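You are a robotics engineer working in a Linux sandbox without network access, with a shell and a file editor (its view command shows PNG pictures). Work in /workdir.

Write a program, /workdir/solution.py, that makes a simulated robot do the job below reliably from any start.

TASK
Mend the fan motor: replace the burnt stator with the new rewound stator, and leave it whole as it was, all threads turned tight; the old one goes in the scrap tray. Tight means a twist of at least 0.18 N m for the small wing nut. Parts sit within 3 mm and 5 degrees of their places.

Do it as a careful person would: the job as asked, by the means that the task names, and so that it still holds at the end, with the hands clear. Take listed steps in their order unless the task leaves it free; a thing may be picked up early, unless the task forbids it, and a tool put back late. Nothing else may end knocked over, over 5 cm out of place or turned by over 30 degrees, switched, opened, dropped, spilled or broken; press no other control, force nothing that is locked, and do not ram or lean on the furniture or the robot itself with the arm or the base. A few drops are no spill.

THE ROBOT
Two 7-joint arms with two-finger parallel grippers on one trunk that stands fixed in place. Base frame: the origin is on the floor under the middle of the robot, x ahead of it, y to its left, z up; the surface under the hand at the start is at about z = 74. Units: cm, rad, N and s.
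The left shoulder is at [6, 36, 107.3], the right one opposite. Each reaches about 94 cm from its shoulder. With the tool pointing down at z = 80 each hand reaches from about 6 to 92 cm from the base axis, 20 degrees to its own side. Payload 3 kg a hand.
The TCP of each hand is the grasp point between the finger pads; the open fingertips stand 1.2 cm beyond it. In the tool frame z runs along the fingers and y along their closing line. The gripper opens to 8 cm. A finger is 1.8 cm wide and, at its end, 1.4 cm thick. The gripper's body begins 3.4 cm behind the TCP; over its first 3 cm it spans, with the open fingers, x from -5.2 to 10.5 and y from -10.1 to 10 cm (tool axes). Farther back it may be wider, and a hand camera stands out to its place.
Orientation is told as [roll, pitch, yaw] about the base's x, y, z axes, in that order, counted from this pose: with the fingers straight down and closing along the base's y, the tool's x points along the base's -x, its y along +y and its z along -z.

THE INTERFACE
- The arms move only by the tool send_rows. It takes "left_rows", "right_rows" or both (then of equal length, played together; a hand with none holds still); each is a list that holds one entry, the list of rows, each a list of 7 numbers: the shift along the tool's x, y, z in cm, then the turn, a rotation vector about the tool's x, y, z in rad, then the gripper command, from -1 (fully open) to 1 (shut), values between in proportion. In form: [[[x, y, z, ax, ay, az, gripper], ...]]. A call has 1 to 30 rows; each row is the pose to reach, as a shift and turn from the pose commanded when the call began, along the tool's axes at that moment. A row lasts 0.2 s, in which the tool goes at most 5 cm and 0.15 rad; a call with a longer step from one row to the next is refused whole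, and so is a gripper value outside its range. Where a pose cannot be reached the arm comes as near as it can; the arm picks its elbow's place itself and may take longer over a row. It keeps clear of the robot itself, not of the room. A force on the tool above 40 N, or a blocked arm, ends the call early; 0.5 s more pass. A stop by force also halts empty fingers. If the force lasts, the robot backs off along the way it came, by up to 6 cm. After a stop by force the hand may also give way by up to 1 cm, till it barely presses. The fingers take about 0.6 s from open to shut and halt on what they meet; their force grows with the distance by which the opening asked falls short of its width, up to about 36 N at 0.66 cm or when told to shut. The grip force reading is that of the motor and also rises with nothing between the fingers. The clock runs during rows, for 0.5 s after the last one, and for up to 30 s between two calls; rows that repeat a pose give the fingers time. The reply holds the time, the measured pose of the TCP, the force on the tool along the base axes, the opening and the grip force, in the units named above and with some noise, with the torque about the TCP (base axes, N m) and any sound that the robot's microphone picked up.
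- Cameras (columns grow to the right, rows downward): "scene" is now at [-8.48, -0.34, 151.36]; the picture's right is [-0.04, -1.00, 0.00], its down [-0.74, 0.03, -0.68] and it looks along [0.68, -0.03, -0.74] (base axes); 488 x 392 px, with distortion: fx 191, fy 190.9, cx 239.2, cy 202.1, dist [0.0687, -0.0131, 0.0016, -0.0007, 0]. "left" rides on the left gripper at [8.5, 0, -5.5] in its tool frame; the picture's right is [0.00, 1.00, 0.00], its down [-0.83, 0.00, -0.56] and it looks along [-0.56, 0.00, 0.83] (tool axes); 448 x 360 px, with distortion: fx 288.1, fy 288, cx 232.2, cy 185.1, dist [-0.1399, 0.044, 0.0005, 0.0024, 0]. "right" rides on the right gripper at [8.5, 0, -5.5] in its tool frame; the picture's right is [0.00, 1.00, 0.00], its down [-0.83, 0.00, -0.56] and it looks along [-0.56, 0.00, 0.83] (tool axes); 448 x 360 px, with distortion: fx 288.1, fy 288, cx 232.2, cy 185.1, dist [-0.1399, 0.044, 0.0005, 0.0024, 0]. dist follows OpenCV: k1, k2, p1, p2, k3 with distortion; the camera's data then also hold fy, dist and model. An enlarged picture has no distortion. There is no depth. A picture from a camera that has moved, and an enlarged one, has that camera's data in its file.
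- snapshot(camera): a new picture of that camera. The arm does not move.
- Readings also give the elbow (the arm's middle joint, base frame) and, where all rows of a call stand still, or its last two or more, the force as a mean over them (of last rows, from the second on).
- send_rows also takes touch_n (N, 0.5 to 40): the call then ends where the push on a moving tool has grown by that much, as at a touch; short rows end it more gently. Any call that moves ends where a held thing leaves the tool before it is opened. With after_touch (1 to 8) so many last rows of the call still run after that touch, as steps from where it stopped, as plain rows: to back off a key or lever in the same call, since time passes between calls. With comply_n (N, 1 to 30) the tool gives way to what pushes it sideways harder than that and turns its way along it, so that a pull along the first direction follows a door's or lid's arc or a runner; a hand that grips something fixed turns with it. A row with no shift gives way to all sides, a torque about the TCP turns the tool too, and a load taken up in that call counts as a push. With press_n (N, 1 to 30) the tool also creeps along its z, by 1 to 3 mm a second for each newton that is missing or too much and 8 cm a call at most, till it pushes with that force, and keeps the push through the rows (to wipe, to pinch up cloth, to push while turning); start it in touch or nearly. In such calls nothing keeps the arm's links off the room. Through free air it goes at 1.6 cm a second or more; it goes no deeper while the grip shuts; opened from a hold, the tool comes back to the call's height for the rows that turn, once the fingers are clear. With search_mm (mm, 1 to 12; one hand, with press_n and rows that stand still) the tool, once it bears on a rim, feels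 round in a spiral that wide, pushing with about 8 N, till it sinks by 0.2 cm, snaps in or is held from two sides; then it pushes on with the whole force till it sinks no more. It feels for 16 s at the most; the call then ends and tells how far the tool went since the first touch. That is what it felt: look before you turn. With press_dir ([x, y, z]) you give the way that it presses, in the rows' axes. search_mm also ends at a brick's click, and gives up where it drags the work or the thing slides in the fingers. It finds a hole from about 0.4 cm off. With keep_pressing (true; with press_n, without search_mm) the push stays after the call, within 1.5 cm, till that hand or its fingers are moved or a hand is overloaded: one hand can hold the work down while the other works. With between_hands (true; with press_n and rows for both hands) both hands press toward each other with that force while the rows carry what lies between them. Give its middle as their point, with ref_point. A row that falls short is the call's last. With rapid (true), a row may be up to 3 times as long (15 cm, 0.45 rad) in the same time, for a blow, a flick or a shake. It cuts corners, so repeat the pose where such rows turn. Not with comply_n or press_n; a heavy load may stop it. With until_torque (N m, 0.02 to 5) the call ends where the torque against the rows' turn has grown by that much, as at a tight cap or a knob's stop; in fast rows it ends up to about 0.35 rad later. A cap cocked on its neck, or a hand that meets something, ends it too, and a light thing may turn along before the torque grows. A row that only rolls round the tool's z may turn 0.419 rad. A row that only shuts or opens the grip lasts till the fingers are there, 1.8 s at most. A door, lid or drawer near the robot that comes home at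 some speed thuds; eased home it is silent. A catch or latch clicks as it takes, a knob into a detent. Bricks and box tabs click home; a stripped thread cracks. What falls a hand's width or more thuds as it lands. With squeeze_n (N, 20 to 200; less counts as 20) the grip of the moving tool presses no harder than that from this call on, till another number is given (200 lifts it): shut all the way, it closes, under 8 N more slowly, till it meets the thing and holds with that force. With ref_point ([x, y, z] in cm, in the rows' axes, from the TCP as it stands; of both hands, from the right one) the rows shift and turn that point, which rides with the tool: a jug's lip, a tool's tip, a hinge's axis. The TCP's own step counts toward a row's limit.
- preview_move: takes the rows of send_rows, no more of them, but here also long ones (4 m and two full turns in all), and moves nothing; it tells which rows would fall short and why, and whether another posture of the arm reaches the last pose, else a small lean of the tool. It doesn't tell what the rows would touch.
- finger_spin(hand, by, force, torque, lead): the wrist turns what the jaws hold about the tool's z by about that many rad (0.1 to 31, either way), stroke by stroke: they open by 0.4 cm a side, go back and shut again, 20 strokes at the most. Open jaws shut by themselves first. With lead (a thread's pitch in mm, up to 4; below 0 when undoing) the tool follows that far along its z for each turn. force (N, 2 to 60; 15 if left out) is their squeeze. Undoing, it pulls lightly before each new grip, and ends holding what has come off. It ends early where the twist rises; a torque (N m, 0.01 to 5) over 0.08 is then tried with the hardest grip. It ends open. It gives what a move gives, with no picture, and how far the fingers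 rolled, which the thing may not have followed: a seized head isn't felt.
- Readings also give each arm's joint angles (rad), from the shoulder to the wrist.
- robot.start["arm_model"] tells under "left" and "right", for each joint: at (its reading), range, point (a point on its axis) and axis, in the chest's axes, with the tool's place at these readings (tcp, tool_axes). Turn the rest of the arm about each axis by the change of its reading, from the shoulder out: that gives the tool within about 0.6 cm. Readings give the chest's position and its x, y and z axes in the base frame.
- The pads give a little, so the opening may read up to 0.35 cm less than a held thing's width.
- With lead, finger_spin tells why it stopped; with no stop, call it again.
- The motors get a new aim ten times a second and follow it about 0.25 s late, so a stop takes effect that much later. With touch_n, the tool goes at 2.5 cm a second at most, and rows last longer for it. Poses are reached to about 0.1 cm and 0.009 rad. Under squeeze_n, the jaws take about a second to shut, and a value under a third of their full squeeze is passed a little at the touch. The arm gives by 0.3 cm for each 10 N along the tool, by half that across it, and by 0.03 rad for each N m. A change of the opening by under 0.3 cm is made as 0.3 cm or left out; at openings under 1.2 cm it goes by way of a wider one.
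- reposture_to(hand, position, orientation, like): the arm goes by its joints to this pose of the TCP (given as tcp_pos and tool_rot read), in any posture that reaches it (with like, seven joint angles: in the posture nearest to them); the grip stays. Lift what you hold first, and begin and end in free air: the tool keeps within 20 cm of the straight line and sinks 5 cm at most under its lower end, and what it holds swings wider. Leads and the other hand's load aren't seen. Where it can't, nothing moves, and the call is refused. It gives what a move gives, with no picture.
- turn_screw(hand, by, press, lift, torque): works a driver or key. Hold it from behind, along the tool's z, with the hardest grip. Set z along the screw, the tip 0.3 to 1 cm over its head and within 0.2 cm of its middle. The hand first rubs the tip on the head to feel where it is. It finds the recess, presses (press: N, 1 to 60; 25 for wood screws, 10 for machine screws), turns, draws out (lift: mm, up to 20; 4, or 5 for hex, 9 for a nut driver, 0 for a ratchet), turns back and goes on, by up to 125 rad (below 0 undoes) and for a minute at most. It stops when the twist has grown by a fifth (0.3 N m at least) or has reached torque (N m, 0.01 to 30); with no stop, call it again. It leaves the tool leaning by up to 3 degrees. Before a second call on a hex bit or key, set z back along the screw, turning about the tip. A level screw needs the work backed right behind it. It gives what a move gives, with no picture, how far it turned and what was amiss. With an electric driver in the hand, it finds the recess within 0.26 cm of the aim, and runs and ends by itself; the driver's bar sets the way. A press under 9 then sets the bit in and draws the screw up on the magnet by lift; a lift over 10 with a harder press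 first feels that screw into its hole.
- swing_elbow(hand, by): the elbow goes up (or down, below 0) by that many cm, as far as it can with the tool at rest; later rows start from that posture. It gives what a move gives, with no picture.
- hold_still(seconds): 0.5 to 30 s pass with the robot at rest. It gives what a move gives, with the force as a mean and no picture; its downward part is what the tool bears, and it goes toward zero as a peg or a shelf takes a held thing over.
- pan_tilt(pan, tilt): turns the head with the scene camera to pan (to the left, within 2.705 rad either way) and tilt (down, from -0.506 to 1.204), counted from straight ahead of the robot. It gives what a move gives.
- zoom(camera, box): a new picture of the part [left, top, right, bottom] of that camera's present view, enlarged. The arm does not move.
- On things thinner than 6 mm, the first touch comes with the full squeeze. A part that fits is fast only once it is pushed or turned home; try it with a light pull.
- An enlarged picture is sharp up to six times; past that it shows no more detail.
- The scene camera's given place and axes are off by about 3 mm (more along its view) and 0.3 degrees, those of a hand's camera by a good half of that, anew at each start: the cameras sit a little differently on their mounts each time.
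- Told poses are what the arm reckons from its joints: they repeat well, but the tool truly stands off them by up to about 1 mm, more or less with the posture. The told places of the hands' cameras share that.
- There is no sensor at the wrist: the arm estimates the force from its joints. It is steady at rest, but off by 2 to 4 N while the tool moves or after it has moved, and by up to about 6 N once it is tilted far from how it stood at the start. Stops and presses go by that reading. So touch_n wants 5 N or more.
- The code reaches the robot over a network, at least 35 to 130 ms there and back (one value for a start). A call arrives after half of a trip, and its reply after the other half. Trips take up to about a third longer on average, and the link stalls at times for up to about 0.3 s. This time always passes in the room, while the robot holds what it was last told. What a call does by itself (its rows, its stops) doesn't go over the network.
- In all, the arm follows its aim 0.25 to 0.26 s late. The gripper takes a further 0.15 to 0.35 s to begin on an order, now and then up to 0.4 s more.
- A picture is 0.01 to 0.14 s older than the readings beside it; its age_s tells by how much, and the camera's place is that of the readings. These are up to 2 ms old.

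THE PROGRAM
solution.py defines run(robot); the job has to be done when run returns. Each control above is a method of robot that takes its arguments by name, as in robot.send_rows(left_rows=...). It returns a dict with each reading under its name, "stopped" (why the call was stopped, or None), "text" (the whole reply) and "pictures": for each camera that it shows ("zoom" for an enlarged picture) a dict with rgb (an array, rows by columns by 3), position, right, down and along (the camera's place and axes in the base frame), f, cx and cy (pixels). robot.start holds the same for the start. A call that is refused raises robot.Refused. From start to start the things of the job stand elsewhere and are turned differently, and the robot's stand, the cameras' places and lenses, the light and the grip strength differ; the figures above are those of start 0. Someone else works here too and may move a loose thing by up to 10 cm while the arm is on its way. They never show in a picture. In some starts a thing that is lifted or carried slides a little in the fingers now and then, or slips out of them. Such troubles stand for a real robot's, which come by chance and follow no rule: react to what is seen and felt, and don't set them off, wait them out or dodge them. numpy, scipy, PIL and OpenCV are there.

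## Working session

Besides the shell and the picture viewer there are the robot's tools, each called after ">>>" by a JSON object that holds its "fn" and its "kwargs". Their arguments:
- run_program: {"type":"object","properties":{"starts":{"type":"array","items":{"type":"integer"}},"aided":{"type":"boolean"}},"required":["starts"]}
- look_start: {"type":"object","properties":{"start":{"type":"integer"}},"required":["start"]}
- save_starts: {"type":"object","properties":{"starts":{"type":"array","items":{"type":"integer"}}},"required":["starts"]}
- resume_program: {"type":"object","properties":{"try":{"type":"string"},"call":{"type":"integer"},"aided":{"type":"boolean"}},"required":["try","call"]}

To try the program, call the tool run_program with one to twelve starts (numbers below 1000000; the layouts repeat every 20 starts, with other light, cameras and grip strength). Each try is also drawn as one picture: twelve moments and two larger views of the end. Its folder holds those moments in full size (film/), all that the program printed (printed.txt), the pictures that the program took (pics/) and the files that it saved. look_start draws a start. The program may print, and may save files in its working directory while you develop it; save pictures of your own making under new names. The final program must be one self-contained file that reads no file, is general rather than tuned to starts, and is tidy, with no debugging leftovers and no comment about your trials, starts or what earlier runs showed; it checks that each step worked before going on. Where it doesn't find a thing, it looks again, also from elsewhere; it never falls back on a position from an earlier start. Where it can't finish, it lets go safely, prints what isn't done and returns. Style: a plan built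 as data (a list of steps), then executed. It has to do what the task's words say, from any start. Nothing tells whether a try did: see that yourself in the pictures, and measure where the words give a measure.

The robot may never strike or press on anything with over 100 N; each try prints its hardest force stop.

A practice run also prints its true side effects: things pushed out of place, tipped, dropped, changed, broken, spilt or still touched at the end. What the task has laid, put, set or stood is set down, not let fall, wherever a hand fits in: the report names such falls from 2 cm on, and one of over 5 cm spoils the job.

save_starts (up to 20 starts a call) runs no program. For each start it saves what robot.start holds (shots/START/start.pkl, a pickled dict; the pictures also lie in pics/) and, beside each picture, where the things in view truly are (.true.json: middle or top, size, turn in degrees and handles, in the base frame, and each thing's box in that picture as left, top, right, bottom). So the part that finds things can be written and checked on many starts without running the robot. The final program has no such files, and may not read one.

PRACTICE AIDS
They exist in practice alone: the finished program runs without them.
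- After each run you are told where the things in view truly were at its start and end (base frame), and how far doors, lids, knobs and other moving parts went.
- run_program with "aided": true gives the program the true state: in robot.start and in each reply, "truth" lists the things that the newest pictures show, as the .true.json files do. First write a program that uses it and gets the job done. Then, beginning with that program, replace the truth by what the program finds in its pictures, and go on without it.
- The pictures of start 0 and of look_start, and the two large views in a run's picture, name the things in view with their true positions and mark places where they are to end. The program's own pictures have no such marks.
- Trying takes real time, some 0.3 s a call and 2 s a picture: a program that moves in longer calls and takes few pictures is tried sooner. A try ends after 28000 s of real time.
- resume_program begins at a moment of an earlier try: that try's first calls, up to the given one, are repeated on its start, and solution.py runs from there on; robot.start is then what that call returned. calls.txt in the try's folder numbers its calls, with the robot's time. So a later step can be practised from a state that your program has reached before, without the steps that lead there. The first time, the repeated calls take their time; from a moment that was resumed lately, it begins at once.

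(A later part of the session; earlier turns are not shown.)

```bash
cd /workdir && cat src/a_core.py src/b_shapes.py
```

```text
"""Mend the fan motor: strip it, swap the burnt stator for the rewound one, and build it up again.

Lengths are in cm and angles in rad. Poses are in the robot's base frame unless said otherwise.
"""
from collections import deque
from contextlib import suppress
from dataclasses import dataclass
from itertools import product

import cv2
import numpy as np
from scipy.spatial.transform import Rotation

DEG = np.pi / 180
FINGERS_DOWN = np.diag([-1.0, 1.0, -1.0])


class Trouble(Exception):
    """A step did not work out and may be tried again."""


# ---------------------------------------------------------------- geometry

def vec(*values):
    return np.array(values, float)


def up(height):
    return vec(0, 0, height)


def level(point):
    return point * vec(1, 1, 0)


def toward(angle):
    return vec(np.cos(angle), np.sin(angle), 0 * angle)


def wrap(angle, middle=0.0, period=2 * np.pi):
    """The angle, shifted by whole periods to lie nearest to middle."""
    return (angle - middle + period / 2) % period + middle - period / 2


def spin(rotvec):
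    return Rotation.from_rotvec(rotvec).as_matrix()


def rotvec(matrix):
    return Rotation.from_matrix(matrix).as_rotvec()


def norm(vector):
    return np.linalg.norm(vector, axis=-1)


def first(option):
    return option[0]


class Pose:
    def __init__(self, p=(0, 0, 0), R=np.eye(3)):
        self.p, self.R = vec(*p), R

    def __matmul__(self, other):
        if isinstance(other, Pose):
            return Pose(self @ other.p, self.R @ other.R)
        return other @ self.R.T + self.p

    def inv(self):
        return Pose(-self.R.T @ self.p, self.R.T)

    def moved(self, shift):
        return Pose(self.p + shift, self.R)

    def turned(self, angle, pivot=None):
        """Turned about the vertical through the pivot."""
        pivot = self.p if pivot is None else pivot
        return Pose(pivot + spin(up(angle)) @ (self.p - pivot), spin(up(angle)) @ self.R)

    def blend(self, other, share):
        return Pose(self.p + share * (other.p - self.p), spin(share * rotvec(other.R @ self.R.T)) @ self.R)

    def gap(self, other):
        return norm(other.p - self.p), norm(rotvec(other.R @ self.R.T))

    @property
    def yaw(self):
        return np.arctan2(-self.R[0, 1], self.R[1, 1])

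    @property
    def tilt(self):
        return np.arccos(np.clip(self.R[2, 2], -1, 1))


def upright(p, yaw=0.0):
    return Pose(p, spin(up(yaw)))


def hand_pose(p, yaw=0.0, lean=0.0):
    """A tool pose with a level closing line. A lean above 0 brings the camera over the fingertips."""
    return Pose(p, spin(up(yaw)) @ FINGERS_DOWN @ spin((0, lean, 0)))


def box_points(low, high, spacing=0.5):
    """Points on the faces of a box."""
    axes = [np.linspace(a, b, int(abs(b - a) / spacing) + 2) for a, b in zip(low, high)]
    points = np.stack(np.meshgrid(*axes), -1).reshape(-1, 3)
    return points[(np.isclose(points, low) | np.isclose(points, high)).any(1)]


# ---------------------------------------------------------------- the arms

HAND_BODY = np.vstack([
    box_points((-1.9, -10.1, -5.0), (1.9, 10.1, -3.4)),
    box_points((-2.4, -10.3, -7.5), (2.4, 10.3, -5.0)),
    box_points((-3.2, -10.4, -12.0), (3.2, 10.4, -7.5), 1.0),
    box_points((-5.2, -1.8, -8.2), (-2.0, 1.8, -4.5)),
    box_points((7.2, -1.8, -8.2), (10.5, 1.8, -4.8)),
    box_points((2.0, -1.0, -9.5), (7.2, 1.0, -6.5)),
    box_points((-4.4, -4.4, -24.0), (4.4, 4.4, -10.7), 1.0)])
HOME_JOINTS = [0.0, -0.6, -0.1, 2.7, -0.1, 1.0, -0.1]
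GIVE = 0.045
TIP = 1.2


def hand_points(opening):
    """The hand's surface in the tool frame."""
    finger = np.vstack([box_points((-0.9, 0, -0.6), (0.9, 1.4, TIP), 0.46), box_points((-1.0, 0.3, -3.4), (1.0, 2.4, -1.2))])
    finger += (0, opening / 2, 0)
    return np.vstack([HAND_BODY, finger, finger * (1, -1, 1)])


def tip_depth(pose):
    """How far the lowest corner of a fingertip lies under the TCP."""
    return 0.9 * abs(pose.R[2, 0]) + TIP * abs(pose.R[2, 2])


class Link:
    """The robot, with its newest readings."""

    def __init__(self, robot):
        self.robot, self.readings = robot, robot.start

    def call(self, name, **arguments):
        try:
            reply = getattr(self.robot, name)(**arguments)
        except self.robot.Refused as refusal:
            raise Trouble(f'{name} was refused: {refusal}')
        if 'left_tcp_pos' in reply:
            self.readings = reply
        return reply


class Arm:
    def __init__(self, link, side):
        self.link, self.side = link, side
        self.sign = 1 if side == 'left' else -1
        self.shoulder = vec(6, 36 * self.sign, 107.3)
        self.home = hand_pose((40, 40 * self.sign, 104))
        self.middle_yaw = -50 * DEG * self.sign
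        self.opening = 8.0
        self.load, self.hold, self.load_width = None, None, 0.0

    def read(self, name):
        return self.link.readings[f'{self.side}_{name}']

    @property
    def pose(self):
        return Pose(self.read('tcp_pos'), Rotation.from_euler('xyz', self.read('tool_rot')).as_matrix() @ FINGERS_DOWN)

    @property
    def width(self):
        return self.read('grip_width')

    @property
    def force(self):
        return vec(*self.read('wrist_force'))

    @property
    def twist(self):
        return self.read('ft_torque')[2]

    @property
    def joints(self):
        return vec(*self.read('joint angles'))

    def yaw_of(self, pose):
        """The pose's yaw, counted the way round that the wrist can go."""
        return wrap(pose.yaw, self.middle_yaw)

    def route(self, start, goal, spacing=1.0, turn=5 * DEG):
        """Poses on the straight line from start to goal. The wrist keeps to its range, and is upright amid a long turn."""
        yaw, swing = self.yaw_of(start), self.yaw_of(goal) - self.yaw_of(start)
        old, new = (rotvec(pose.turned(-pose.yaw).R @ FINGERS_DOWN) for pose in (start, goal))
        haste = max(abs(swing) / (120 * DEG), 1)
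        bent = abs(swing) + norm(new - old) + (haste - 1) * (norm(old) + norm(new))
        shares = np.linspace(0, 1, int(max(norm(goal.p - start.p) / spacing, bent / turn)) + 2)
        leans = [spin(old * max(1 - haste * s, 0) + new * max(1 - haste * (1 - s), 0)) for s in shares]
        return [Pose(start.p + s * (goal.p - start.p), lean @ FINGERS_DOWN).turned(yaw + s * swing) for s, lean in zip(shares, leans)]

    def rows(self, poses):
        here, rows, turn = self.pose.inv(), [], np.zeros(3)
        for step in (here @ pose for pose in poses):
            short = rotvec(step.R)
            long = short * (1 - 2 * np.pi / max(norm(short), 1e-9))
            turn = short if norm(short - turn) <= norm(long - turn) else long
            rows.append([float(x) for x in (*step.p, *turn, 1 - self.opening / 4)])
        return {f'{self.side}_rows': [rows]}

    def reaches(self, goals):
        """Whether the arm can go through these poses, one after the other."""
        poses = [self.pose]
        for goal in goals:
            poses += self.route(poses[-1], goal, 40, 70 * DEG)[1:]
        return 'every row is in reach' in self.link.call('preview_move', **self.rows(poses[1:31]))['text']

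    def send(self, poses, **options):
        """One call of send_rows. Tells whether it ended at the touch or twist that was asked for."""
        stop = self.link.call('send_rows', **self.rows(poses), **options)['stopped']
        if self.load and abs(self.width - self.load_width) > 0.45:
            self.load_width = self.width
            raise Trouble(f'the {self.load.name} slipped in the fingers')
        if stop and not ('as was asked' in stop or 'search_mm' in options):
            raise Trouble(f'the {self.side} arm stopped: {stop[:100]}')
        return bool(stop)

    def follow(self, poses, step=4.0, turn=0.13, slack=1.2, **options):
        """Goes through the poses, in rows no longer than step. Tells whether a touch ended it."""
        rows, last = [], self.pose
        for pose in poses:
            far, bent = last.gap(pose)
            count = int(max(far / step, bent / turn)) + 1
            rows += [last.blend(pose, (k + 1) / count) for k in range(count)]
            last = pose
        while rows:
            count = next((k for k, row in enumerate(rows) if k == 30 or self.pose.gap(row)[1] > 2.5), len(rows))
            batch, rows = rows[:count], rows[count:]
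            if self.send(batch, **options):
                return True
            far, bent = self.pose.gap(batch[-1])
            if far > slack or bent > slack * 3.5 * DEG:
                raise Trouble(f'the {self.side} arm fell short by {far:.1f} cm and {bent / DEG:.0f} degrees')
        return False

    def go(self, pose, step=4.0, **options):
        return self.follow([pose], step, **options)

    def shift(self, by, step=2.0, **options):
        return self.go(self.pose.moved(by), step, **options)

    def settle(self, pose, within=0.04):
        """Works off what friction in the joints has left of a move."""
        for _ in range(4):
            far, bent = self.pose.gap(pose)
            if far < within and bent < 0.3 * DEG:
                return
            if self.go(pose, 1.0, touch_n=10):
                raise Trouble(f'the {self.side} hand met something')

    def ease(self):
        """Gives way till the hand no longer pushes or pulls."""
        if abs(self.force[2]) > 5:
            self.shift(up(self.force[2] * GIVE), 0.4, slack=2.5)

    def unwind(self):
        """At home, brings the elbow back up if the joints have wandered into another posture."""
        if abs(self.joints - HOME_JOINTS).max() > 0.8 and not self.load:
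            with suppress(Trouble):
                self.link.call('reposture_to', hand=self.side, position=self.read('tcp_pos'), orientation=[0, 0, 0], like=HOME_JOINTS)

    def take(self, thing):
        self.load, self.hold, self.load_width = thing, thing.pose.inv() @ self.pose, self.width

    def set_fingers(self, opening):
        self.opening = opening
        self.send([self.pose])

    def press(self, newtons, rows=6, **options):
        """Pushes straight down with that force."""
        down = [float(x) for x in self.pose.R.T @ up(-1)]
        self.send([self.pose] * rows, press_n=newtons, press_dir=down, **options)


# ---------------------------------------------------------------- the things

STUD_ANGLES = (0.0, 120 * DEG, 240 * DEG)
STUD_RADIUS = 8.0
STUD_TOP = 9.8
SHAFT_TOP = 11.7
CAN = 3.05
NUT_SEAT, NUT_FREE, PITCH, THREAD = 8.5, 9.1, 0.1, 6.0
LEAN = 45 * DEG


class Spread:
    """How far a thing may be from where it is expected: sideways, in height, in tilt and in yaw."""

    def __init__(self, aside, height, tilt, yaw):
        self.aside, self.height, self.tilt, self.yaw = aside, height, tilt * DEG, yaw * DEG


ROUGH, RESTING, FLAT = Spread(2.5, 2.0, 4, 15), Spread(1.0, 0.3, 3, 12), Spread(3.0, 0.1, 0.3, 90)
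HELD, SLID, SWUNG, SLIDING = Spread(0.6, 0.7, 8, 8), Spread(1.0, 2.4, 8, 8), Spread(1.2, 1.2, 35, 25), Spread(0.4, 2.0, 3, 0)
SHIFTED, CREPT, TURNED = Spread(2.0, 0.2, 1, 0), Spread(2.0, 0.2, 1, 15), Spread(2.5, 0.2, 1, 55)
SPUN, SHAFT = Spread(1.1, 0.7, 1, 90), Spread(0.8, 0.4, 0.5, 0)


@dataclass
class Shape:
    """The room a kind of thing takes, how it is held, and where it goes in the motor."""
    columns: list             # upright cylinders: x, y, radius, top
    grip: tuple = None        # the TCP's place on it
    grip_width: float = 0.0
    opening: float = 0.0      # of the fingers as they come down
    grip_yaws: tuple = None   # None where any will do
    lean: float = 0.0         # of the hand
    seat: float = 0.0         # its height in the motor
    entry: float = 0.0        # the height at which it comes free
    rests: tuple = (0,)       # tilts in degrees at which it may lie
    waist: tuple = None       # where it is taken when the usual grip will not do

    @property
    def radius(self):
        return max(np.hypot(x, y) + radius for x, y, radius, _ in self.columns)


def studs(radius, top):
    return [(*(STUD_RADIUS * toward(angle))[:2], radius, top) for angle in STUD_ANGLES]


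SHAPES = {
    'housing': Shape([(0, 0, 9.0, 5.2), (0, 0, 6.9, 6.6), (0, 9.6, 1.6, 1.2), (0, -9.6, 1.6, 1.2), *studs(0.3, STUD_TOP)]),
    'stator': Shape([(0, 0, 5.2, 3.5), (0, 0, 0.75, SHAFT_TOP)], (0, 0, 10.2), 1.5, 4.0, seat=3.0, entry=6.8, rests=(0, 18, 117), waist=(0, 0, 9.0)),
    'bearing': Shape([(0, 0, 1.75, 1.1)], (0, 0, 1.58), 3.4, 5.2, lean=LEAN, seat=7.2, entry=14.7,
                     rests=(0, 90), waist=(0, 0, 0.55)),
    'ring': Shape([(0, 0, 1.5, 0.7)], (0, 0, 1.58), 2.9, 4.8, lean=LEAN, seat=8.3, entry=14.7,
                  rests=(0, 90), waist=(0, 0, 0.35)),
    'cover': Shape([(0, 0, 7.2, 3.2), (0, 0, 2.3, 5.0), *studs(1.0, 3.3)], (0, 0, 4.95), 4.55, 6.5, lean=LEAN, seat=5.2, entry=11.2),
    'capacitor': Shape([(0, 0, 1.2, 1.6), (CAN, 0, 1.45, 5.2)], (CAN, 0, 3.4), 2.7, 4.6, (0.0,), seat=10.2, entry=14.7,
                       rests=(0, 90, -90, 180), waist=(CAN, 0, 3.8)),
    'nut': Shape([(0, 0, 1.7, 1.8)], (0, 0, 2.0), 3.3, 4.6, (90 * DEG, -90 * DEG), seat=NUT_SEAT, entry=STUD_TOP,
                 rests=(0, 92, 118, 180), waist=(0, 0, 1.2)),
    'tray': Shape([(0, 0, 8, 0.4), *[(x, y, 2.0, 3.0) for x in np.arange(-6, 7, 2) for y in np.arange(-6.5, 7, 1.85) if max(abs(x), abs(y)) > 5.9]]),
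    'leaflet': Shape([(x + 1.5, y, 1.5, min(2 * x + 1.5, 26.5)) for x in np.arange(0, 18, 1.5) for y in range(-20, 21, 2)]),
    'block': Shape([(0, 0, 7.8, 2.6)]),
    'lump': Shape([(0, 0, 3.5, 2.6)]),
}


class Thing:
    def __init__(self, name, kind, pose, mounted=False):
        self.name, self.kind, self.shape = name, kind, SHAPES[kind]
        self.pose, self.spread, self.mounted = pose, ROUGH, mounted

    def underside(self):
        """Points all over the thing's footprint, in its own frame."""
        turn = np.array([toward(a) for a in np.arange(0, 2 * np.pi, 0.15)])
        return np.vstack([(x, y, 0) + r * turn for x, y, radius, _ in self.shape.columns for r in np.arange(radius, 0, -0.6)])


class Terrain:
    """The heights of everything on the bench, each thing grown sideways by its margin."""
    CELL, LOW, CELLS = 0.2, vec(-10, -100), (650, 1000)

    def __init__(self, margins, table):
        self.height = np.full(self.CELLS, table, np.float32)
        columns = [(thing.pose @ vec(x, y, top), radius + margin) for thing, margin in margins.items() for x, y, radius, top in thing.shape.columns]
        for top, radius in sorted(columns, key=lambda column: column[0][2]):
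            row, column = np.round((top[:2] - self.LOW) / self.CELL).astype(int)
            cv2.circle(self.height, (int(column), int(row)), round(radius / self.CELL), float(max(top[2], table)), -1)

    def under(self, points):
        cells = np.clip(np.round((points[..., :2] - self.LOW) / self.CELL).astype(int), 0, np.array(self.CELLS) - 1)
        return self.height[cells[..., 0], cells[..., 1]]

    def overlap(self, points):
        """How far the points would have to rise to be above it all."""
        return float((self.under(points) - points[..., 2]).max())

    def clearance(self, pose, hand):
        """How far the hand is above it all. The ends of its fingers may touch what a thing lies on."""
        return -self.overlap(pose @ hand + np.maximum(hand[:, 2:] - 0.3, 0) * up(1))
```

```bash
cd /workdir && cat src/c_vision.py
```

```text
# ---------------------------------------------------------------- outlines

def circle(radius, height, side=0, at=(0, 0), count=48):
    """Samples of an edge: point, direction, and the brighter side (1 the left or inner, -1 the other, 0 either)."""
    turns = np.arange(count) * 2 * np.pi / count
    return np.array([(*(vec(*at, height) + radius * toward(a)), *toward(a + np.pi / 2), side) for a in turns])


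def lines(corners, spacing, side=0):
    samples = []
    for a, b in zip(np.array(corners, float), np.array(corners[1:], float)):
        count = max(round(norm(b - a) / spacing), 1)
        samples += [(*(a + (b - a) * (k + 0.5) / count), *((b - a) / norm(b - a)), side) for k in range(count)]
    return np.array(samples)


def turned(edges, angle):
    turn = spin(up(angle)).T
    return np.hstack([edges[:, :3] @ turn, edges[:, 3:6] @ turn, edges[:, 6:]])


class Outline:
    """What a thing shows: fixed edges, the flanks of rods, and solids that hide what lies behind them.

    Rods and solids are upright cylinders (x, y, radius, bottom, top). Detail is in pixels per cm.
    The outline repeats after a turn by the period; a fit counts from the least score on.
    A long thing has two ends, which are outlines of their own, and shows other edges when it has fallen over.
    """

    def __init__(self, detail, least, edges, solids=(), rods=(), period=0.0, ends=(), fallen=None):
        self.detail, self.least, self.rods, self.period, self.ends = detail, least, rods, period, ends
        self.edges, self.fallen = np.vstack(edges), np.vstack(fallen or edges)
        self.solids = np.array([*solids, *rods], float).reshape(-1, 5)
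        self.middle = self.edges[:, :3].mean(0)
        self.extent = norm(self.edges[:, :3] - self.middle).max()
        self.small = self.extent < 4.5
        rims = [circle(radius, z, at=(x, y), count=16) for x, y, radius, low, high in self.solids for z in (*np.arange(low, high, 1.0), high)]
        self.points = np.vstack([np.zeros((1, 7)), self.edges, *rims])[:, :3]
        x, y, radius, bottom, top = self.solids.T
        self.bulk = np.average([x, y, (bottom + top) / 2], 1, radius ** 2 * (top - bottom)) if len(x) else self.middle

    def edges_at(self, pose):
        return self.fallen if pose.tilt > 75 * DEG else self.edges

    def seen_from(self, eye, pose):
        """The edges in the thing's own frame, with the flanks that its rods turn to the eye."""
        edges, eye = [self.edges_at(pose)], pose.inv() @ eye
        for x, y, radius, bottom, top in self.rods:
            sight = level(eye - vec(x, y, 0))
            for way in (-1, 1) if norm(sight) > 1.5 * radius else ():
                foot = vec(x, y, 0) + radius * toward(np.arctan2(sight[1], sight[0]) + way * np.arccos(radius / norm(sight)))
                edges.append(lines([foot + up(bottom), foot + up(top)], (top - bottom) / 14))
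        return np.vstack(edges)


def hidden(points, eye, solids):
    """Which of the points lie behind one of the solids."""
    ray, start = (eye - points)[:, None], points[:, None, :2] - solids[:, :2]
    rise = np.where(abs(ray[..., 2]) < 1e-6, 1e-6, ray[..., 2])
    ends = np.clip([(solids[:, k] + skin - points[:, 2:]) / rise for k, skin in ((3, 0.03), (4, -0.03))], 0, 1)
    low, high = ends.min(0), ends.max(0)
    nearest = np.clip(-(start * ray[..., :2]).sum(-1) / ((ray[..., :2] ** 2).sum(-1) + 1e-9), low, high)
    return ((high > low) & (norm(start + nearest[..., None] * ray[..., :2]) < solids[:, 2] - 0.025)).any(1)


def screened(points, eye, screens, margin=0.0):
    """Which of the points lie behind one of the screens (a pose and its solids), grown by the margin."""
    behind = np.zeros(len(points), bool)
    for pose, solids in screens:
        behind[~behind] = hidden(pose.inv() @ points[~behind], pose.inv() @ eye, solids + vec(0, 0, 1, -1, 1) * margin)
    return behind


def finger_solids(width):
    parts = [(-0.3, 0.72, 0.72, -1, 1.1), (0.3, 0.72, 0.72, -1, 1.1), (0, 1.3, 1.1, -2.2, -0.6), (0, 2.0, 1.3, -5, -2)]
    return np.array([(x, way * (y + width / 2), *rest) for x, y, *rest in parts for way in (-1, 1)])


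WING = [(0.7, 0.19), (1.01, 0.29), (1.66, 0.94), (1.675, 1.46), (1.525, 1.71), (1.05, 1.725), (0.54, 0.86)]
LUG = [(7.05, 1.16), (8.4, 0.9), (8.9, 0.39)]
PAD = [(0.9, 4.91, 0.7), (0.9, 4.91, -0.55), (0.9, 4.79, -0.55), (0.9, 3.88, -1.49)]
STUDS = [(*(STUD_RADIUS * toward(angle))[:2], 0.29, 5.4, STUD_TOP - 0.15) for angle in STUD_ANGLES]
RIM = [(7.99 * x - 0.9 * dx, 8.46 * y - 0.9 * dy, 2.6) for x, y, dx, dy in
       ((1, -1, 0, -1), (1, 1, 0, 1), (1, 1, 1, 0), (-1, 1, -1, 0), (-1, 1, 0, 1), (-1, -1, 0, -1), (-1, -1, -1, 0), (1, -1, 1, 0))]
SHAFT_END = [circle(0.481, 11.68, -1, count=32), circle(0.747, 11.55, count=32)]
HOLES = [circle(0.35, 2.85, -1, 1.927 * toward(angle * DEG)[:2], 14) for angle in range(30, 360, 60)]
STATOR_RIM = [circle(5.2, 1.5), circle(5.2, 2.85), circle(0.747, 11.55, count=16), circle(0.45, 0, count=10)]
EAR = np.vstack([lines([(x, y, 3.2) for x, y in LUG + [(x, -y) for x, y in LUG[::-1]]], 0.25), circle(0.375, 3.2, 0, (STUD_RADIUS, 0), 12)])

OUTLINES = {
    'housing': Outline(7, 0.45, [circle(8.98, 5.2, count=64), circle(5.36, 5.8, -1, count=64), *[circle(0.19, 9.74, 0, stud[:2], 8) for stud in STUDS]],
                       [(0, 0, 8.9, 1, 5.15)], STUDS, 120 * DEG),
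    'stator': Outline(8, 0.55, SHAFT_END + HOLES, [(0, 0, 5.1, 1.5, 2.8), (0, 0, 0.9, 2.8, 4.2)], [(0, 0, 0.746, 4.3, 11.53)], 60 * DEG,
                      (Outline(8, 0, SHAFT_END), Outline(8, 0, HOLES, period=60 * DEG)), STATOR_RIM),
    'shaft': Outline(20, 0.4, [circle(0.481, 11.68, -1), circle(0.747, 11.55)]),
    'bearing': Outline(18, 0.42, [circle(1.507, 0.79, -1), circle(1.066, 0.83, 1), circle(0.818, 0.67, count=24), circle(1.752, 0.92)], [(0, 0, 1.7, 0, 0.65)]),
    'ring': Outline(18, 0.5, [circle(1.494, 0.68, count=64), circle(0.777, 0.7)], [(0, 0, 1.48, 0, 0.65)]),
    'cover': Outline(8, 0.42, [circle(4.605, 3.04, 1, count=64), circle(5.19, 3.035, -1, count=64), circle(7.1, 2.53), circle(0.835, 4.93, -1, count=24),
                         *[turned(EAR, angle) for angle in STUD_ANGLES]],
                     [(0, 0, 7.0, 0, 2.4), (0, 0, 2.25, 2.4, 4.85), *[(*stud[:2], 0.85, 2.7, 3.1) for stud in STUDS]], period=120 * DEG),
    'capacitor': Outline(14, 0.46, [*[circle(1.21, z, count=32) for z in (0.04, 1.59)], *[circle(0.79, z, count=20) for z in (0.04, 1.59)],
                                    circle(1.355, 1.48, 1, (CAN, 0)), circle(1.31, 5.14, 0, (CAN, 0)), circle(1.36, 0.03, 0, (CAN, 0), 32)],
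                         [(1.45, 0, 0.55, 0.1, 1.45)], [(0, 0, 1.21, 0.05, 1.58), (CAN, 0, 1.352, 0.05, 5.1)], 360 * DEG),
    'nut': Outline(22, 0.38, [circle(0.648, 0.755, count=32), circle(0.685, 0.015, count=24), *[circle(0.341, z, count=20) for z in (0.015, 0.755)],
                        *[lines([(way * x, y, z) for x, z in WING], 0.12) for way in (-1, 1) for y in (-0.143, 0.143)]],
                   [(0, 0, 0.66, 0.05, 0.72), *[(way * x, 0, 0.14, np.interp(x, (0.7, 1, 1.6), (0.25, 0.35, 1.0)), min(1.7 * x - 0.2, 1.67))
                                                for way in (-1, 1) for x in np.arange(0.7, 1.6, 0.11)]], period=180 * DEG),
    'stud': Outline(30, 0.38, [circle(0.199, 1.29, count=24), circle(0.397, 0, -1, count=24)], rods=[(0, 0, 0.299, 0.05, 1.15)]),
    'tray': Outline(4, 0.65, [lines(RIM + RIM[:1], 0.5)], period=180 * DEG),
    'leaflet': Outline(2, 0.6, [lines([(0, -21, 0), (0, 21, 0), (13.5, 21, 26.5), (13.5, -21, 26.5), (0, -21, 0)], 0.8, -1)], period=360 * DEG),
    'fingers': Outline(20, 0.6, [lines([(x, way * y, z) for x, y, z in PAD], 0.06, way) for way in (-1, 1)]),
}


# ---------------------------------------------------------------- pictures

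NEAREST = 3.0


def camera_pose(picture):
    return Pose(picture['position'], np.array([picture['right'], picture['down'], picture['along']]).T)


class View:
    """A picture without distortion, with its camera and with the solids that may stand in the way."""

    def __init__(self, picture, screens=()):
        self.pose = camera_pose(picture)
        self.f, self.centre = picture['f'], vec(picture['cx'], picture['cy'])
        self.rgb = cv2.GaussianBlur(picture['rgb'].astype(np.float32), (0, 0), 0.8)
        self.size, self.screens = vec(*self.rgb.shape[1::-1]), screens

    def project(self, points):
        local = self.pose.inv() @ points
        return self.centre + self.f * local[..., :2] / np.maximum(local[..., 2:], 0.1)

    def ground(self, pixels, height):
        """The points at that height which these pixels show."""
        rays = np.insert((pixels - self.centre) / self.f, 2, 1.0, axis=-1) @ self.pose.R.T
        return self.pose.p + rays * (height - self.pose.p[2]) / np.minimum(rays[..., 2:], -0.01)

    def shows(self, point):
        return (abs(self.project(point) - self.size / 2) < self.size / 2).all()

    def scale(self, point):
        return self.f / max((self.pose.inv() @ point)[2], NEAREST)

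    def edges(self, outline, pose):
        """The outline's visible samples: their points, pixels, normals in the picture, and brighter sides."""
        edges = outline.seen_from(self.pose.p, pose)
        points = pose @ edges[:, :3]
        pixels = self.project(points)
        along = self.project(points + 0.01 * edges[:, 3:6] @ pose.R.T) - pixels
        seen = (pixels > 3).all(1) & (pixels < self.size - 4).all(1)
        seen[seen] = ~screened(points[seen], self.pose.p, [(pose, outline.solids), *self.screens])
        normals = along[:, ::-1] * (1, -1) / (norm(along)[:, None] + 1e-9)
        return points[seen], pixels[seen], normals[seen], edges[seen, 6]

    def share_seen(self, outline, pose):
        """How much of the side that the thing turns to the camera is in the picture and not behind something."""
        points = outline.seen_from(self.pose.p, pose)[:, :3]
        return len(self.edges(outline, pose)[0]) / (~hidden(points, pose.inv() @ self.pose.p, outline.solids)).sum()

    def edge_offsets(self, pixels, normals, sides, reach):
        """How far along each normal the likeliest edge lies, and how clear it is."""
        steps = np.arange(-2 * np.ceil(reach) - 2, 2 * np.ceil(reach) + 3) / 2
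        profile = 0
        for aside in (-1.5, 0, 1.5):
            track = (pixels + aside * normals[:, ::-1] * (-1, 1))[:, None] + steps[:, None] * normals[:, None]
            profile = profile + cv2.remap(self.rgb, track.astype(np.float32), None, cv2.INTER_LINEAR, borderMode=cv2.BORDER_REPLICATE)
        slope = (profile[:, 2:] - profile[:, :-2]) / (profile.mean((1, 2), keepdims=True) + 45)
        slope = np.sqrt((slope ** 2).mean(2)) * (slope.mean(2) * sides[:, None] >= 0)
        before, middle, after, steps = slope[:, :-2], slope[:, 1:-1], slope[:, 2:], steps[2:-2]
        clear = (middle >= np.maximum(before, after)) * middle / (middle + 0.03)
        peak = np.arange(len(pixels)), np.argmax(clear * np.exp(-0.5 * (steps / reach) ** 2), 1)
        rest = (after - before)[peak] / np.maximum((2 * middle - before - after)[peak], 1e-6)
        return steps[peak[1]] + np.clip(rest, -1, 1) / 4, clear[peak]


class Matcher:
    """Rates poses of an outline by how well its edges run along those of a scaled-down view."""

    def __init__(self, view, outline, point, reach, coarse=1.0):
        self.view, self.outline = view, outline
        self.zoom = min(outline.detail / coarse / view.scale(point), 1.0)
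        self.step = 2.5 / (self.zoom * view.scale(point) * outline.extent)
        self.reach = int(reach * view.scale(point) * self.zoom) + 2
        small = np.log(cv2.resize(view.rgb, None, fx=self.zoom, fy=self.zoom, interpolation=cv2.INTER_AREA) + 12)
        dx, dy = (cv2.Sobel(small, -1, *order) / 8 for order in ((1, 0), (0, 1)))
        power = (dx ** 2 + dy ** 2).mean(2) + 0.02 ** 2
        field = [dx.mean(2) / np.sqrt(power), dy.mean(2) / np.sqrt(power), (dx ** 2 - dy ** 2).mean(2) / power, 2 * (dx * dy).mean(2) / power]
        self.field = np.pad(np.stack(field, -1), [(self.reach + 1,) * 2] * 2 + [(0, 0)])

    def samples(self, pose):
        """The outline's visible samples: their points, normals in the picture, cells of the field, and weights on it."""
        points, pixels, normals, sides = self.view.edges(self.outline, pose)
        (x, y), half = normals.T, 1 - abs(sides) / 2
        weights = np.stack([sides * x / 2, sides * y / 2, half * (x * x - y * y), half * 2 * x * y], 1).astype(np.float32)
        return points, normals, np.round((pixels + 0.5) * self.zoom - 0.5).astype(int).T + self.reach + 1, weights

    def weakest(self, pose):
        """The score of the edges that run the way which fits worst. A chance line in the picture earns little of it."""
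        _, normals, (u, v), weights = self.samples(pose)
        shares = (normals @ toward(np.pi / 12 * np.arange(12))[:2]) ** 2
        return ((weights * self.field[v, u]).sum(1) @ shares / (shares.sum(0) + 7.5)).min()

    def slide(self, pose, reach=None):
        """The best score within reach (in pixels) of the pose, and the pose shifted level to where it is found."""
        reach = self.reach if reach is None else min(reach, self.reach)
        points, _, (u, v), weights = self.samples(pose)
        if len(points) < 20:
            return 0.0, pose
        windows = np.lib.stride_tricks.sliding_window_view(self.field, (2 * reach + 1,) * 2, (0, 1))
        scores = np.tensordot(weights, windows[v - reach, u - reach], 2) / (len(points) + 15)
        shift = vec(*np.unravel_index(scores.argmax(), scores.shape)[::-1]) - reach
        middle = points.mean(0)
        return float(scores.max()), pose.moved(self.view.ground(self.view.project(middle) + shift / self.zoom, middle[2]) - middle)


COARSE = 1.6


def nudged(pose, change, pivot):
    turn = spin(change[3:])
    return Pose(pivot + change[:3] + turn @ (pose.p - pivot), turn @ pose.R)


def steps_over(limit, step):
    return np.arange(-(limit // step), limit // step + 1) * step


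def variants(matcher, pose, height=0.0, tilt=0.0, yaw=0.0):
    """Poses that show in the same part of the view, and differ from this one by up to that much."""
    outline, eye, step = matcher.outline, matcher.view.pose.p, matcher.step
    pivot, slender = pose @ outline.middle, max(np.ptp(outline.edges[:, 2]) / outline.extent, 1)
    tilts = steps_over(tilt, 2 * step / slender)
    return [nudged(pose, vec(*(eye - pivot) * share, *(vec(x, y, 0) + turn * pose.R[:, 2])), pivot)
            for share in steps_over(height / abs(eye - pivot)[2], 0.8 * step)
            for turn in steps_over(min(yaw, outline.period / 2), step) for x in tilts for y in tilts]


def leaders(fits, outline, count):
    """The best of the scored poses, without those that lie close to a better one."""
    poses = []
    for _, pose in sorted(fits, key=first, reverse=True):
        if len(poses) < count and all(norm(pose @ outline.points - other @ outline.points).mean() > 4 / outline.detail for other in poses):
            poses.append(pose)
    return poses


def rough_fit(matcher, pose, spread, step):
    """Betters a pose that was found with coarser steps, in tilt, in yaw and in height."""
    for limits in ((0, spread.tilt, 0), (0, 0, min(spread.yaw, step + spread.tilt / 2)), (spread.height / 2, 0, 0)):
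        _, pose = max((matcher.slide(variant, 6) for variant in variants(matcher, pose, *limits)), key=first)
    return pose


def fine_fit(view, outline, pose, guess, spread):
    """Draws the outline onto the nearest edges of the view, held to the guess as far as the spread says."""
    doubt = vec(spread.aside, spread.aside, spread.height, spread.tilt, spread.tilt, max(spread.yaw, 0.01)) / 2
    for share in (2.5, 1.8, 1.2, 0.8, 0.6, 0.6):
        pivot = pose @ outline.middle
        points, pixels, normals, sides = view.edges(outline, pose)
        if len(points) < 20:
            break
        reach = max(share * view.scale(pivot) / outline.detail, 1.5)
        offsets, clear = view.edge_offsets(pixels, normals, sides, reach)
        pull = np.insert(normals, 2, -(normals * (pixels - view.centre)).sum(1) / view.f, axis=1) @ view.pose.R.T
        pull *= view.f / (view.pose.inv() @ points)[:, 2:]
        slopes = np.hstack([pull, np.cross(points - pivot, pull)])
        weight = clear * 25 / len(points) / max(0.012 * view.scale(pivot), 0.4) ** 2
        away, change = vec(*(pivot - guess @ outline.middle), *rotvec(pose.R @ guess.R.T)), np.zeros(6)
        for _ in range(5):
            trust = weight / (1 + ((offsets - slopes @ change) * 3 / reach) ** 2)
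            change = np.linalg.solve(slopes.T * trust @ slopes + np.diag(doubt ** -2), slopes.T * trust @ offsets - away / doubt ** 2)
        pose = nudged(pose, change, pivot)
    return pose


def swung(view, pose, fixed, loose):
    """The pose, swung about one end of the thing till the other end lies where it is best seen."""
    pivot, old = pose @ fixed.middle, pose.R @ (loose.middle - fixed.middle)
    matcher = Matcher(view, loose, pivot + old, 0.6 * norm(old))
    _, found = max((matcher.slide(variant) for variant in variants(matcher, pose, 1.5, 0, np.pi)), key=first)
    sight = view.pose.p + np.linspace(0.5, 1.5, 400)[:, None] * (found @ loose.middle - view.pose.p) - pivot
    new = sight[np.argmin(abs(norm(sight) - norm(old)) + 0.05 * norm(sight - old))]
    return Pose(pivot, Rotation.align_vectors([new], [old])[0].as_matrix() @ found.R) @ Pose(-fixed.middle)


def locate(view, outline, guess, spread):
    """The pose near the guess that fits the view best, and its score between 0 and 1."""
    if (view.pose.inv() @ guess @ outline.middle)[2] < NEAREST:
        return 0.0, guess
    coarse, fine = (Matcher(view, outline, guess @ outline.middle, spread.aside, k) for k in (COARSE, 1))
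    fits = [coarse.slide(pose) for pose in variants(coarse, guess, spread.height, 0, spread.yaw)]
    poses = [rough_fit(fine, pose, spread, coarse.step) for pose in leaders(fits, outline, 4)]
    best = max((fine.slide(fine_fit(view, outline, pose, guess, spread), 0) for pose in [guess, *poses]), key=first)
    for ends in (outline.ends, outline.ends[::-1], outline.ends):
        if ends and best[0] < outline.least + 0.17:
            pose = swung(view, best[1], *ends)
            best = max(best, fine.slide(fine_fit(view, outline, pose, pose, Spread(2.5, 2.5, 10, 10)), 0), key=first)
    return best


def scan(view, outline, point, reach, tilts):
    """The best fit of a thing that rests on the point's level, at one of the tilts and in any yaw."""
    matcher, fine, starts, fits = Matcher(view, outline, point, reach, COARSE), Matcher(view, outline, point, 0), [], []
    for tilt in tilts:
        turns = [spin(up(yaw)) @ spin((tilt * DEG, 0, 0)) for yaw in np.arange(0, 2 * np.pi if tilt else outline.period + 1e-3, matcher.step)]
        height = point[2] - (outline.points @ turns[0][2]).min() + turns[0][2] @ outline.bulk
        middle = view.ground(view.project(point), height)
        starts += leaders([matcher.slide(Pose(middle - turn @ outline.bulk, turn)) for turn in turns], outline, 3)
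    near = Spread(0.1 * outline.extent, min(0.1 * outline.extent, 0.5), 14 if outline.extent < 9 else 1, 6)
    for start in starts:
        score, pose = locate(view, outline, start, near)
        if outline.small:
            score = (score + fine.weakest(pose)) / 2
        unlikely = 0.06 * (pose.tilt > 150 * DEG)
        fits.append((score * min(view.share_seen(outline, pose) / 0.8, 1) - unlikely, pose))
    return max(fits, key=first)


def levelled(kind, pose, limit=6 * DEG):
    """Takes out a tilt that is too small to be told from such a thing's outline."""
    if kind in ('stator', 'cover') or pose.tilt > limit:
        return pose
    middle = OUTLINES[kind].middle
    return upright(pose @ middle, pose.yaw) @ Pose(-middle)


GRID = 0.4
AREA = np.stack(np.meshgrid(np.arange(10, 110, GRID), np.arange(-75, 75, GRID), [0], indexing='ij'), -1)[:, :, 0]


def bare_mat(view, cells):
    """Which cells of a level grid are in the picture, and which of them show the mat's green."""
    pixels = view.project(cells)
    shown = ((pixels > 1) & (pixels < view.size - 2)).all(-1)
    blur = norm(cells[0, 1] - cells[0, 0]) / 3 * view.scale(view.ground(view.size / 2, cells[0, 0, 2]))
    colours = np.log(cv2.remap(cv2.GaussianBlur(view.rgb, (0, 0), blur), pixels.astype(np.float32), None, cv2.INTER_LINEAR) + 12)
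    green = colours[..., 1] - colours[..., 0]
    return shown, shown & (green > 0.55 * np.percentile(green[shown | ~shown.any()], 85))


def at_cells(grid, points):
    """The values of a grid over AREA at these points."""
    cells = np.clip(np.round((points - AREA[0, 0])[..., :2] / GRID).astype(int), 0, np.array(grid.shape) - 1)
    return grid[cells[..., 0], cells[..., 1]]


def stands_out(view, outline, pose, table, room):
    """From 0 to 1, how well the mat shows round the thing, where nothing known hides it, and not through it."""
    middle = view.ground(view.project(pose @ outline.bulk), table)
    steps = np.linspace(-2, 2, 60) * outline.extent * view.scale(pose.p) / view.scale(middle)
    cells = middle + np.stack(np.meshgrid(steps, steps, [0]), -1)[:, :, 0]
    shown, mat = bare_mat(view, cells)
    shown &= at_cells(room, cells) > 0.5
    shown[shown] = ~screened(cells[shown], view.pose.p, view.screens, 0.5)
    mat = mat[shown]
    within, near, far = (screened(cells[shown], view.pose.p, [(pose, outline.solids)], by) for by in (0, 0.25, 0.8))
    return min(2.5 * np.r_[~mat[within], [1] * 5].mean(), np.r_[mat[far & ~near], [1] * 20].mean())


def depth_within(mask):
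    return cv2.distanceTransform(np.pad(mask, 1).astype(np.uint8), cv2.DIST_L2, 5)[1:-1, 1:-1] * GRID


def bench_of(mat):
    """For each cell, how far it lies within the outline of the mat."""
    wide = cv2.morphologyEx(mat.astype(np.uint8), cv2.MORPH_OPEN, np.ones((15, 15)))
    contours = cv2.findContours(wide, cv2.RETR_EXTERNAL, cv2.CHAIN_APPROX_SIMPLE)[0]
    if not contours:
        raise Trouble('the bench is not seen')
    return depth_within(cv2.fillConvexPoly(0 * wide, cv2.convexHull(max(contours, key=cv2.contourArea)), 1))


def blobs(mask, thickness, spacing):
    """Points that cover the parts of the mask which are that thick, the thickest first."""
    depth, points = depth_within(mask), []
    while depth.max() >= thickness / 2:
        points.append(AREA[np.unravel_index(depth.argmax(), depth.shape)])
        depth[norm(AREA - points[-1]) < spacing + depth.max() / 2] = 0
    return points


class Camera:
    def __init__(self, link, name, arm=None):
        self.link, self.name, self.arm = link, name, arm
        self.lens = link.robot.start['pictures'][name]
        pose = camera_pose(self.lens)
        self.mount = self.carrier.inv() @ pose
        self.offset = pose.R.T @ (pose.p - self.carrier.p)

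    @property
    def carrier(self):
        return self.arm.pose if self.arm else Pose()

    def look(self, points, others=()):
        """An enlarged picture that just holds the points."""
        lens = self.lens
        size, focal = vec(*lens['rgb'].shape[1::-1]), vec(lens['f'], lens.get('fy', lens['f']))
        local = (self.carrier @ self.mount).inv() @ points
        rays = np.clip(local[:, :2] / np.maximum(local[:, 2:], 0.5), -0.65 * size / focal, 0.65 * size / focal)
        bent = cv2.projectPoints(np.insert(rays, 2, 1, axis=1), np.zeros(3), np.zeros(3), np.eye(3), vec(*lens.get('dist', [0] * 5)))[0]
        pixels = np.clip(bent[:, 0] * focal + (lens['cx'], lens['cy']), 0, size)
        half = size / 2 * np.clip((np.ptp(pixels, axis=0) / size).max(), 1 / 6, 1)
        middle = np.clip((pixels.min(0) + pixels.max(0)) / 2, half, size - half)
        box = [float(x) for x in (*(middle - half), *(middle + half))]
        screens = [(thing.pose, OUTLINES[thing.kind].solids) for thing in others if thing.kind in OUTLINES]
        if self.arm:
            screens.append((self.arm.pose, finger_solids(self.arm.width)))
        view = View(self.link.call('zoom', camera=self.name, box=box)['pictures']['zoom'], screens)
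        view.pose.p = self.carrier.p + view.pose.R @ self.offset
        return view

    def frame(self, outline, pose, spread, others):
        corners = box_points((-1, -1, -1), (1, 1, 1), 9) * (vec(spread.aside, spread.aside, spread.height) * 0.7 + 0.2)
        return self.look(np.vstack([pose @ outline.edges_at(pose)[::3, :3] + corner for corner in corners]), others)

    def calibrate(self):
        """Learns where the camera truly sits, from the look of its own open fingers."""
        outline, spread = OUTLINES['fingers'], Spread(0.7, 0.7, 0.01, 0)
        view = self.frame(outline, self.arm.pose, spread, ())
        view.screens = ()
        score, pose = locate(view, outline, self.arm.pose, spread)
        if score < outline.least:
            raise Trouble(f'the {self.name} camera does not see its fingers')
        self.offset = view.pose.R.T @ (view.pose.p - pose.p)

    def fit(self, kind, guess, spread, others):
        """The score and the pose of such a thing near the guess."""
        outline = OUTLINES[kind]
        view = self.frame(outline, guess, spread, others)
        if kind == 'stator':
            spread = Spread(spread.aside, spread.height, spread.tilt / DEG, 30)
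        score, pose = locate(view, outline, guess, spread)
        if kind == 'stator':
            pose = pose @ upright(up(0), -(guess.inv() @ pose).yaw)
        return score, levelled(kind, pose)

    def measure(self, kind, guess, spread, others):
        """The pose of such a thing near the guess, or None."""
        score, pose = self.fit(kind, guess, spread, others)
        return pose if score > OUTLINES[kind].least else None

    def spot(self, kind, point, reach, table, room, others):
        """The score and the pose of such a thing that rests near the point."""
        outline = OUTLINES[kind]
        span = outline.extent + reach
        view = self.look(point + box_points((-span, -span, 0), (span, span, outline.points[:, 2].max()), 99), others)
        score, pose = scan(view, outline, point, reach, SHAPES[kind].rests)
        if outline.small:
            score -= np.interp(stands_out(view, outline, pose, table, room), (0.55, 0.8), (0.15, 0))
        return score, levelled(kind, pose)
```

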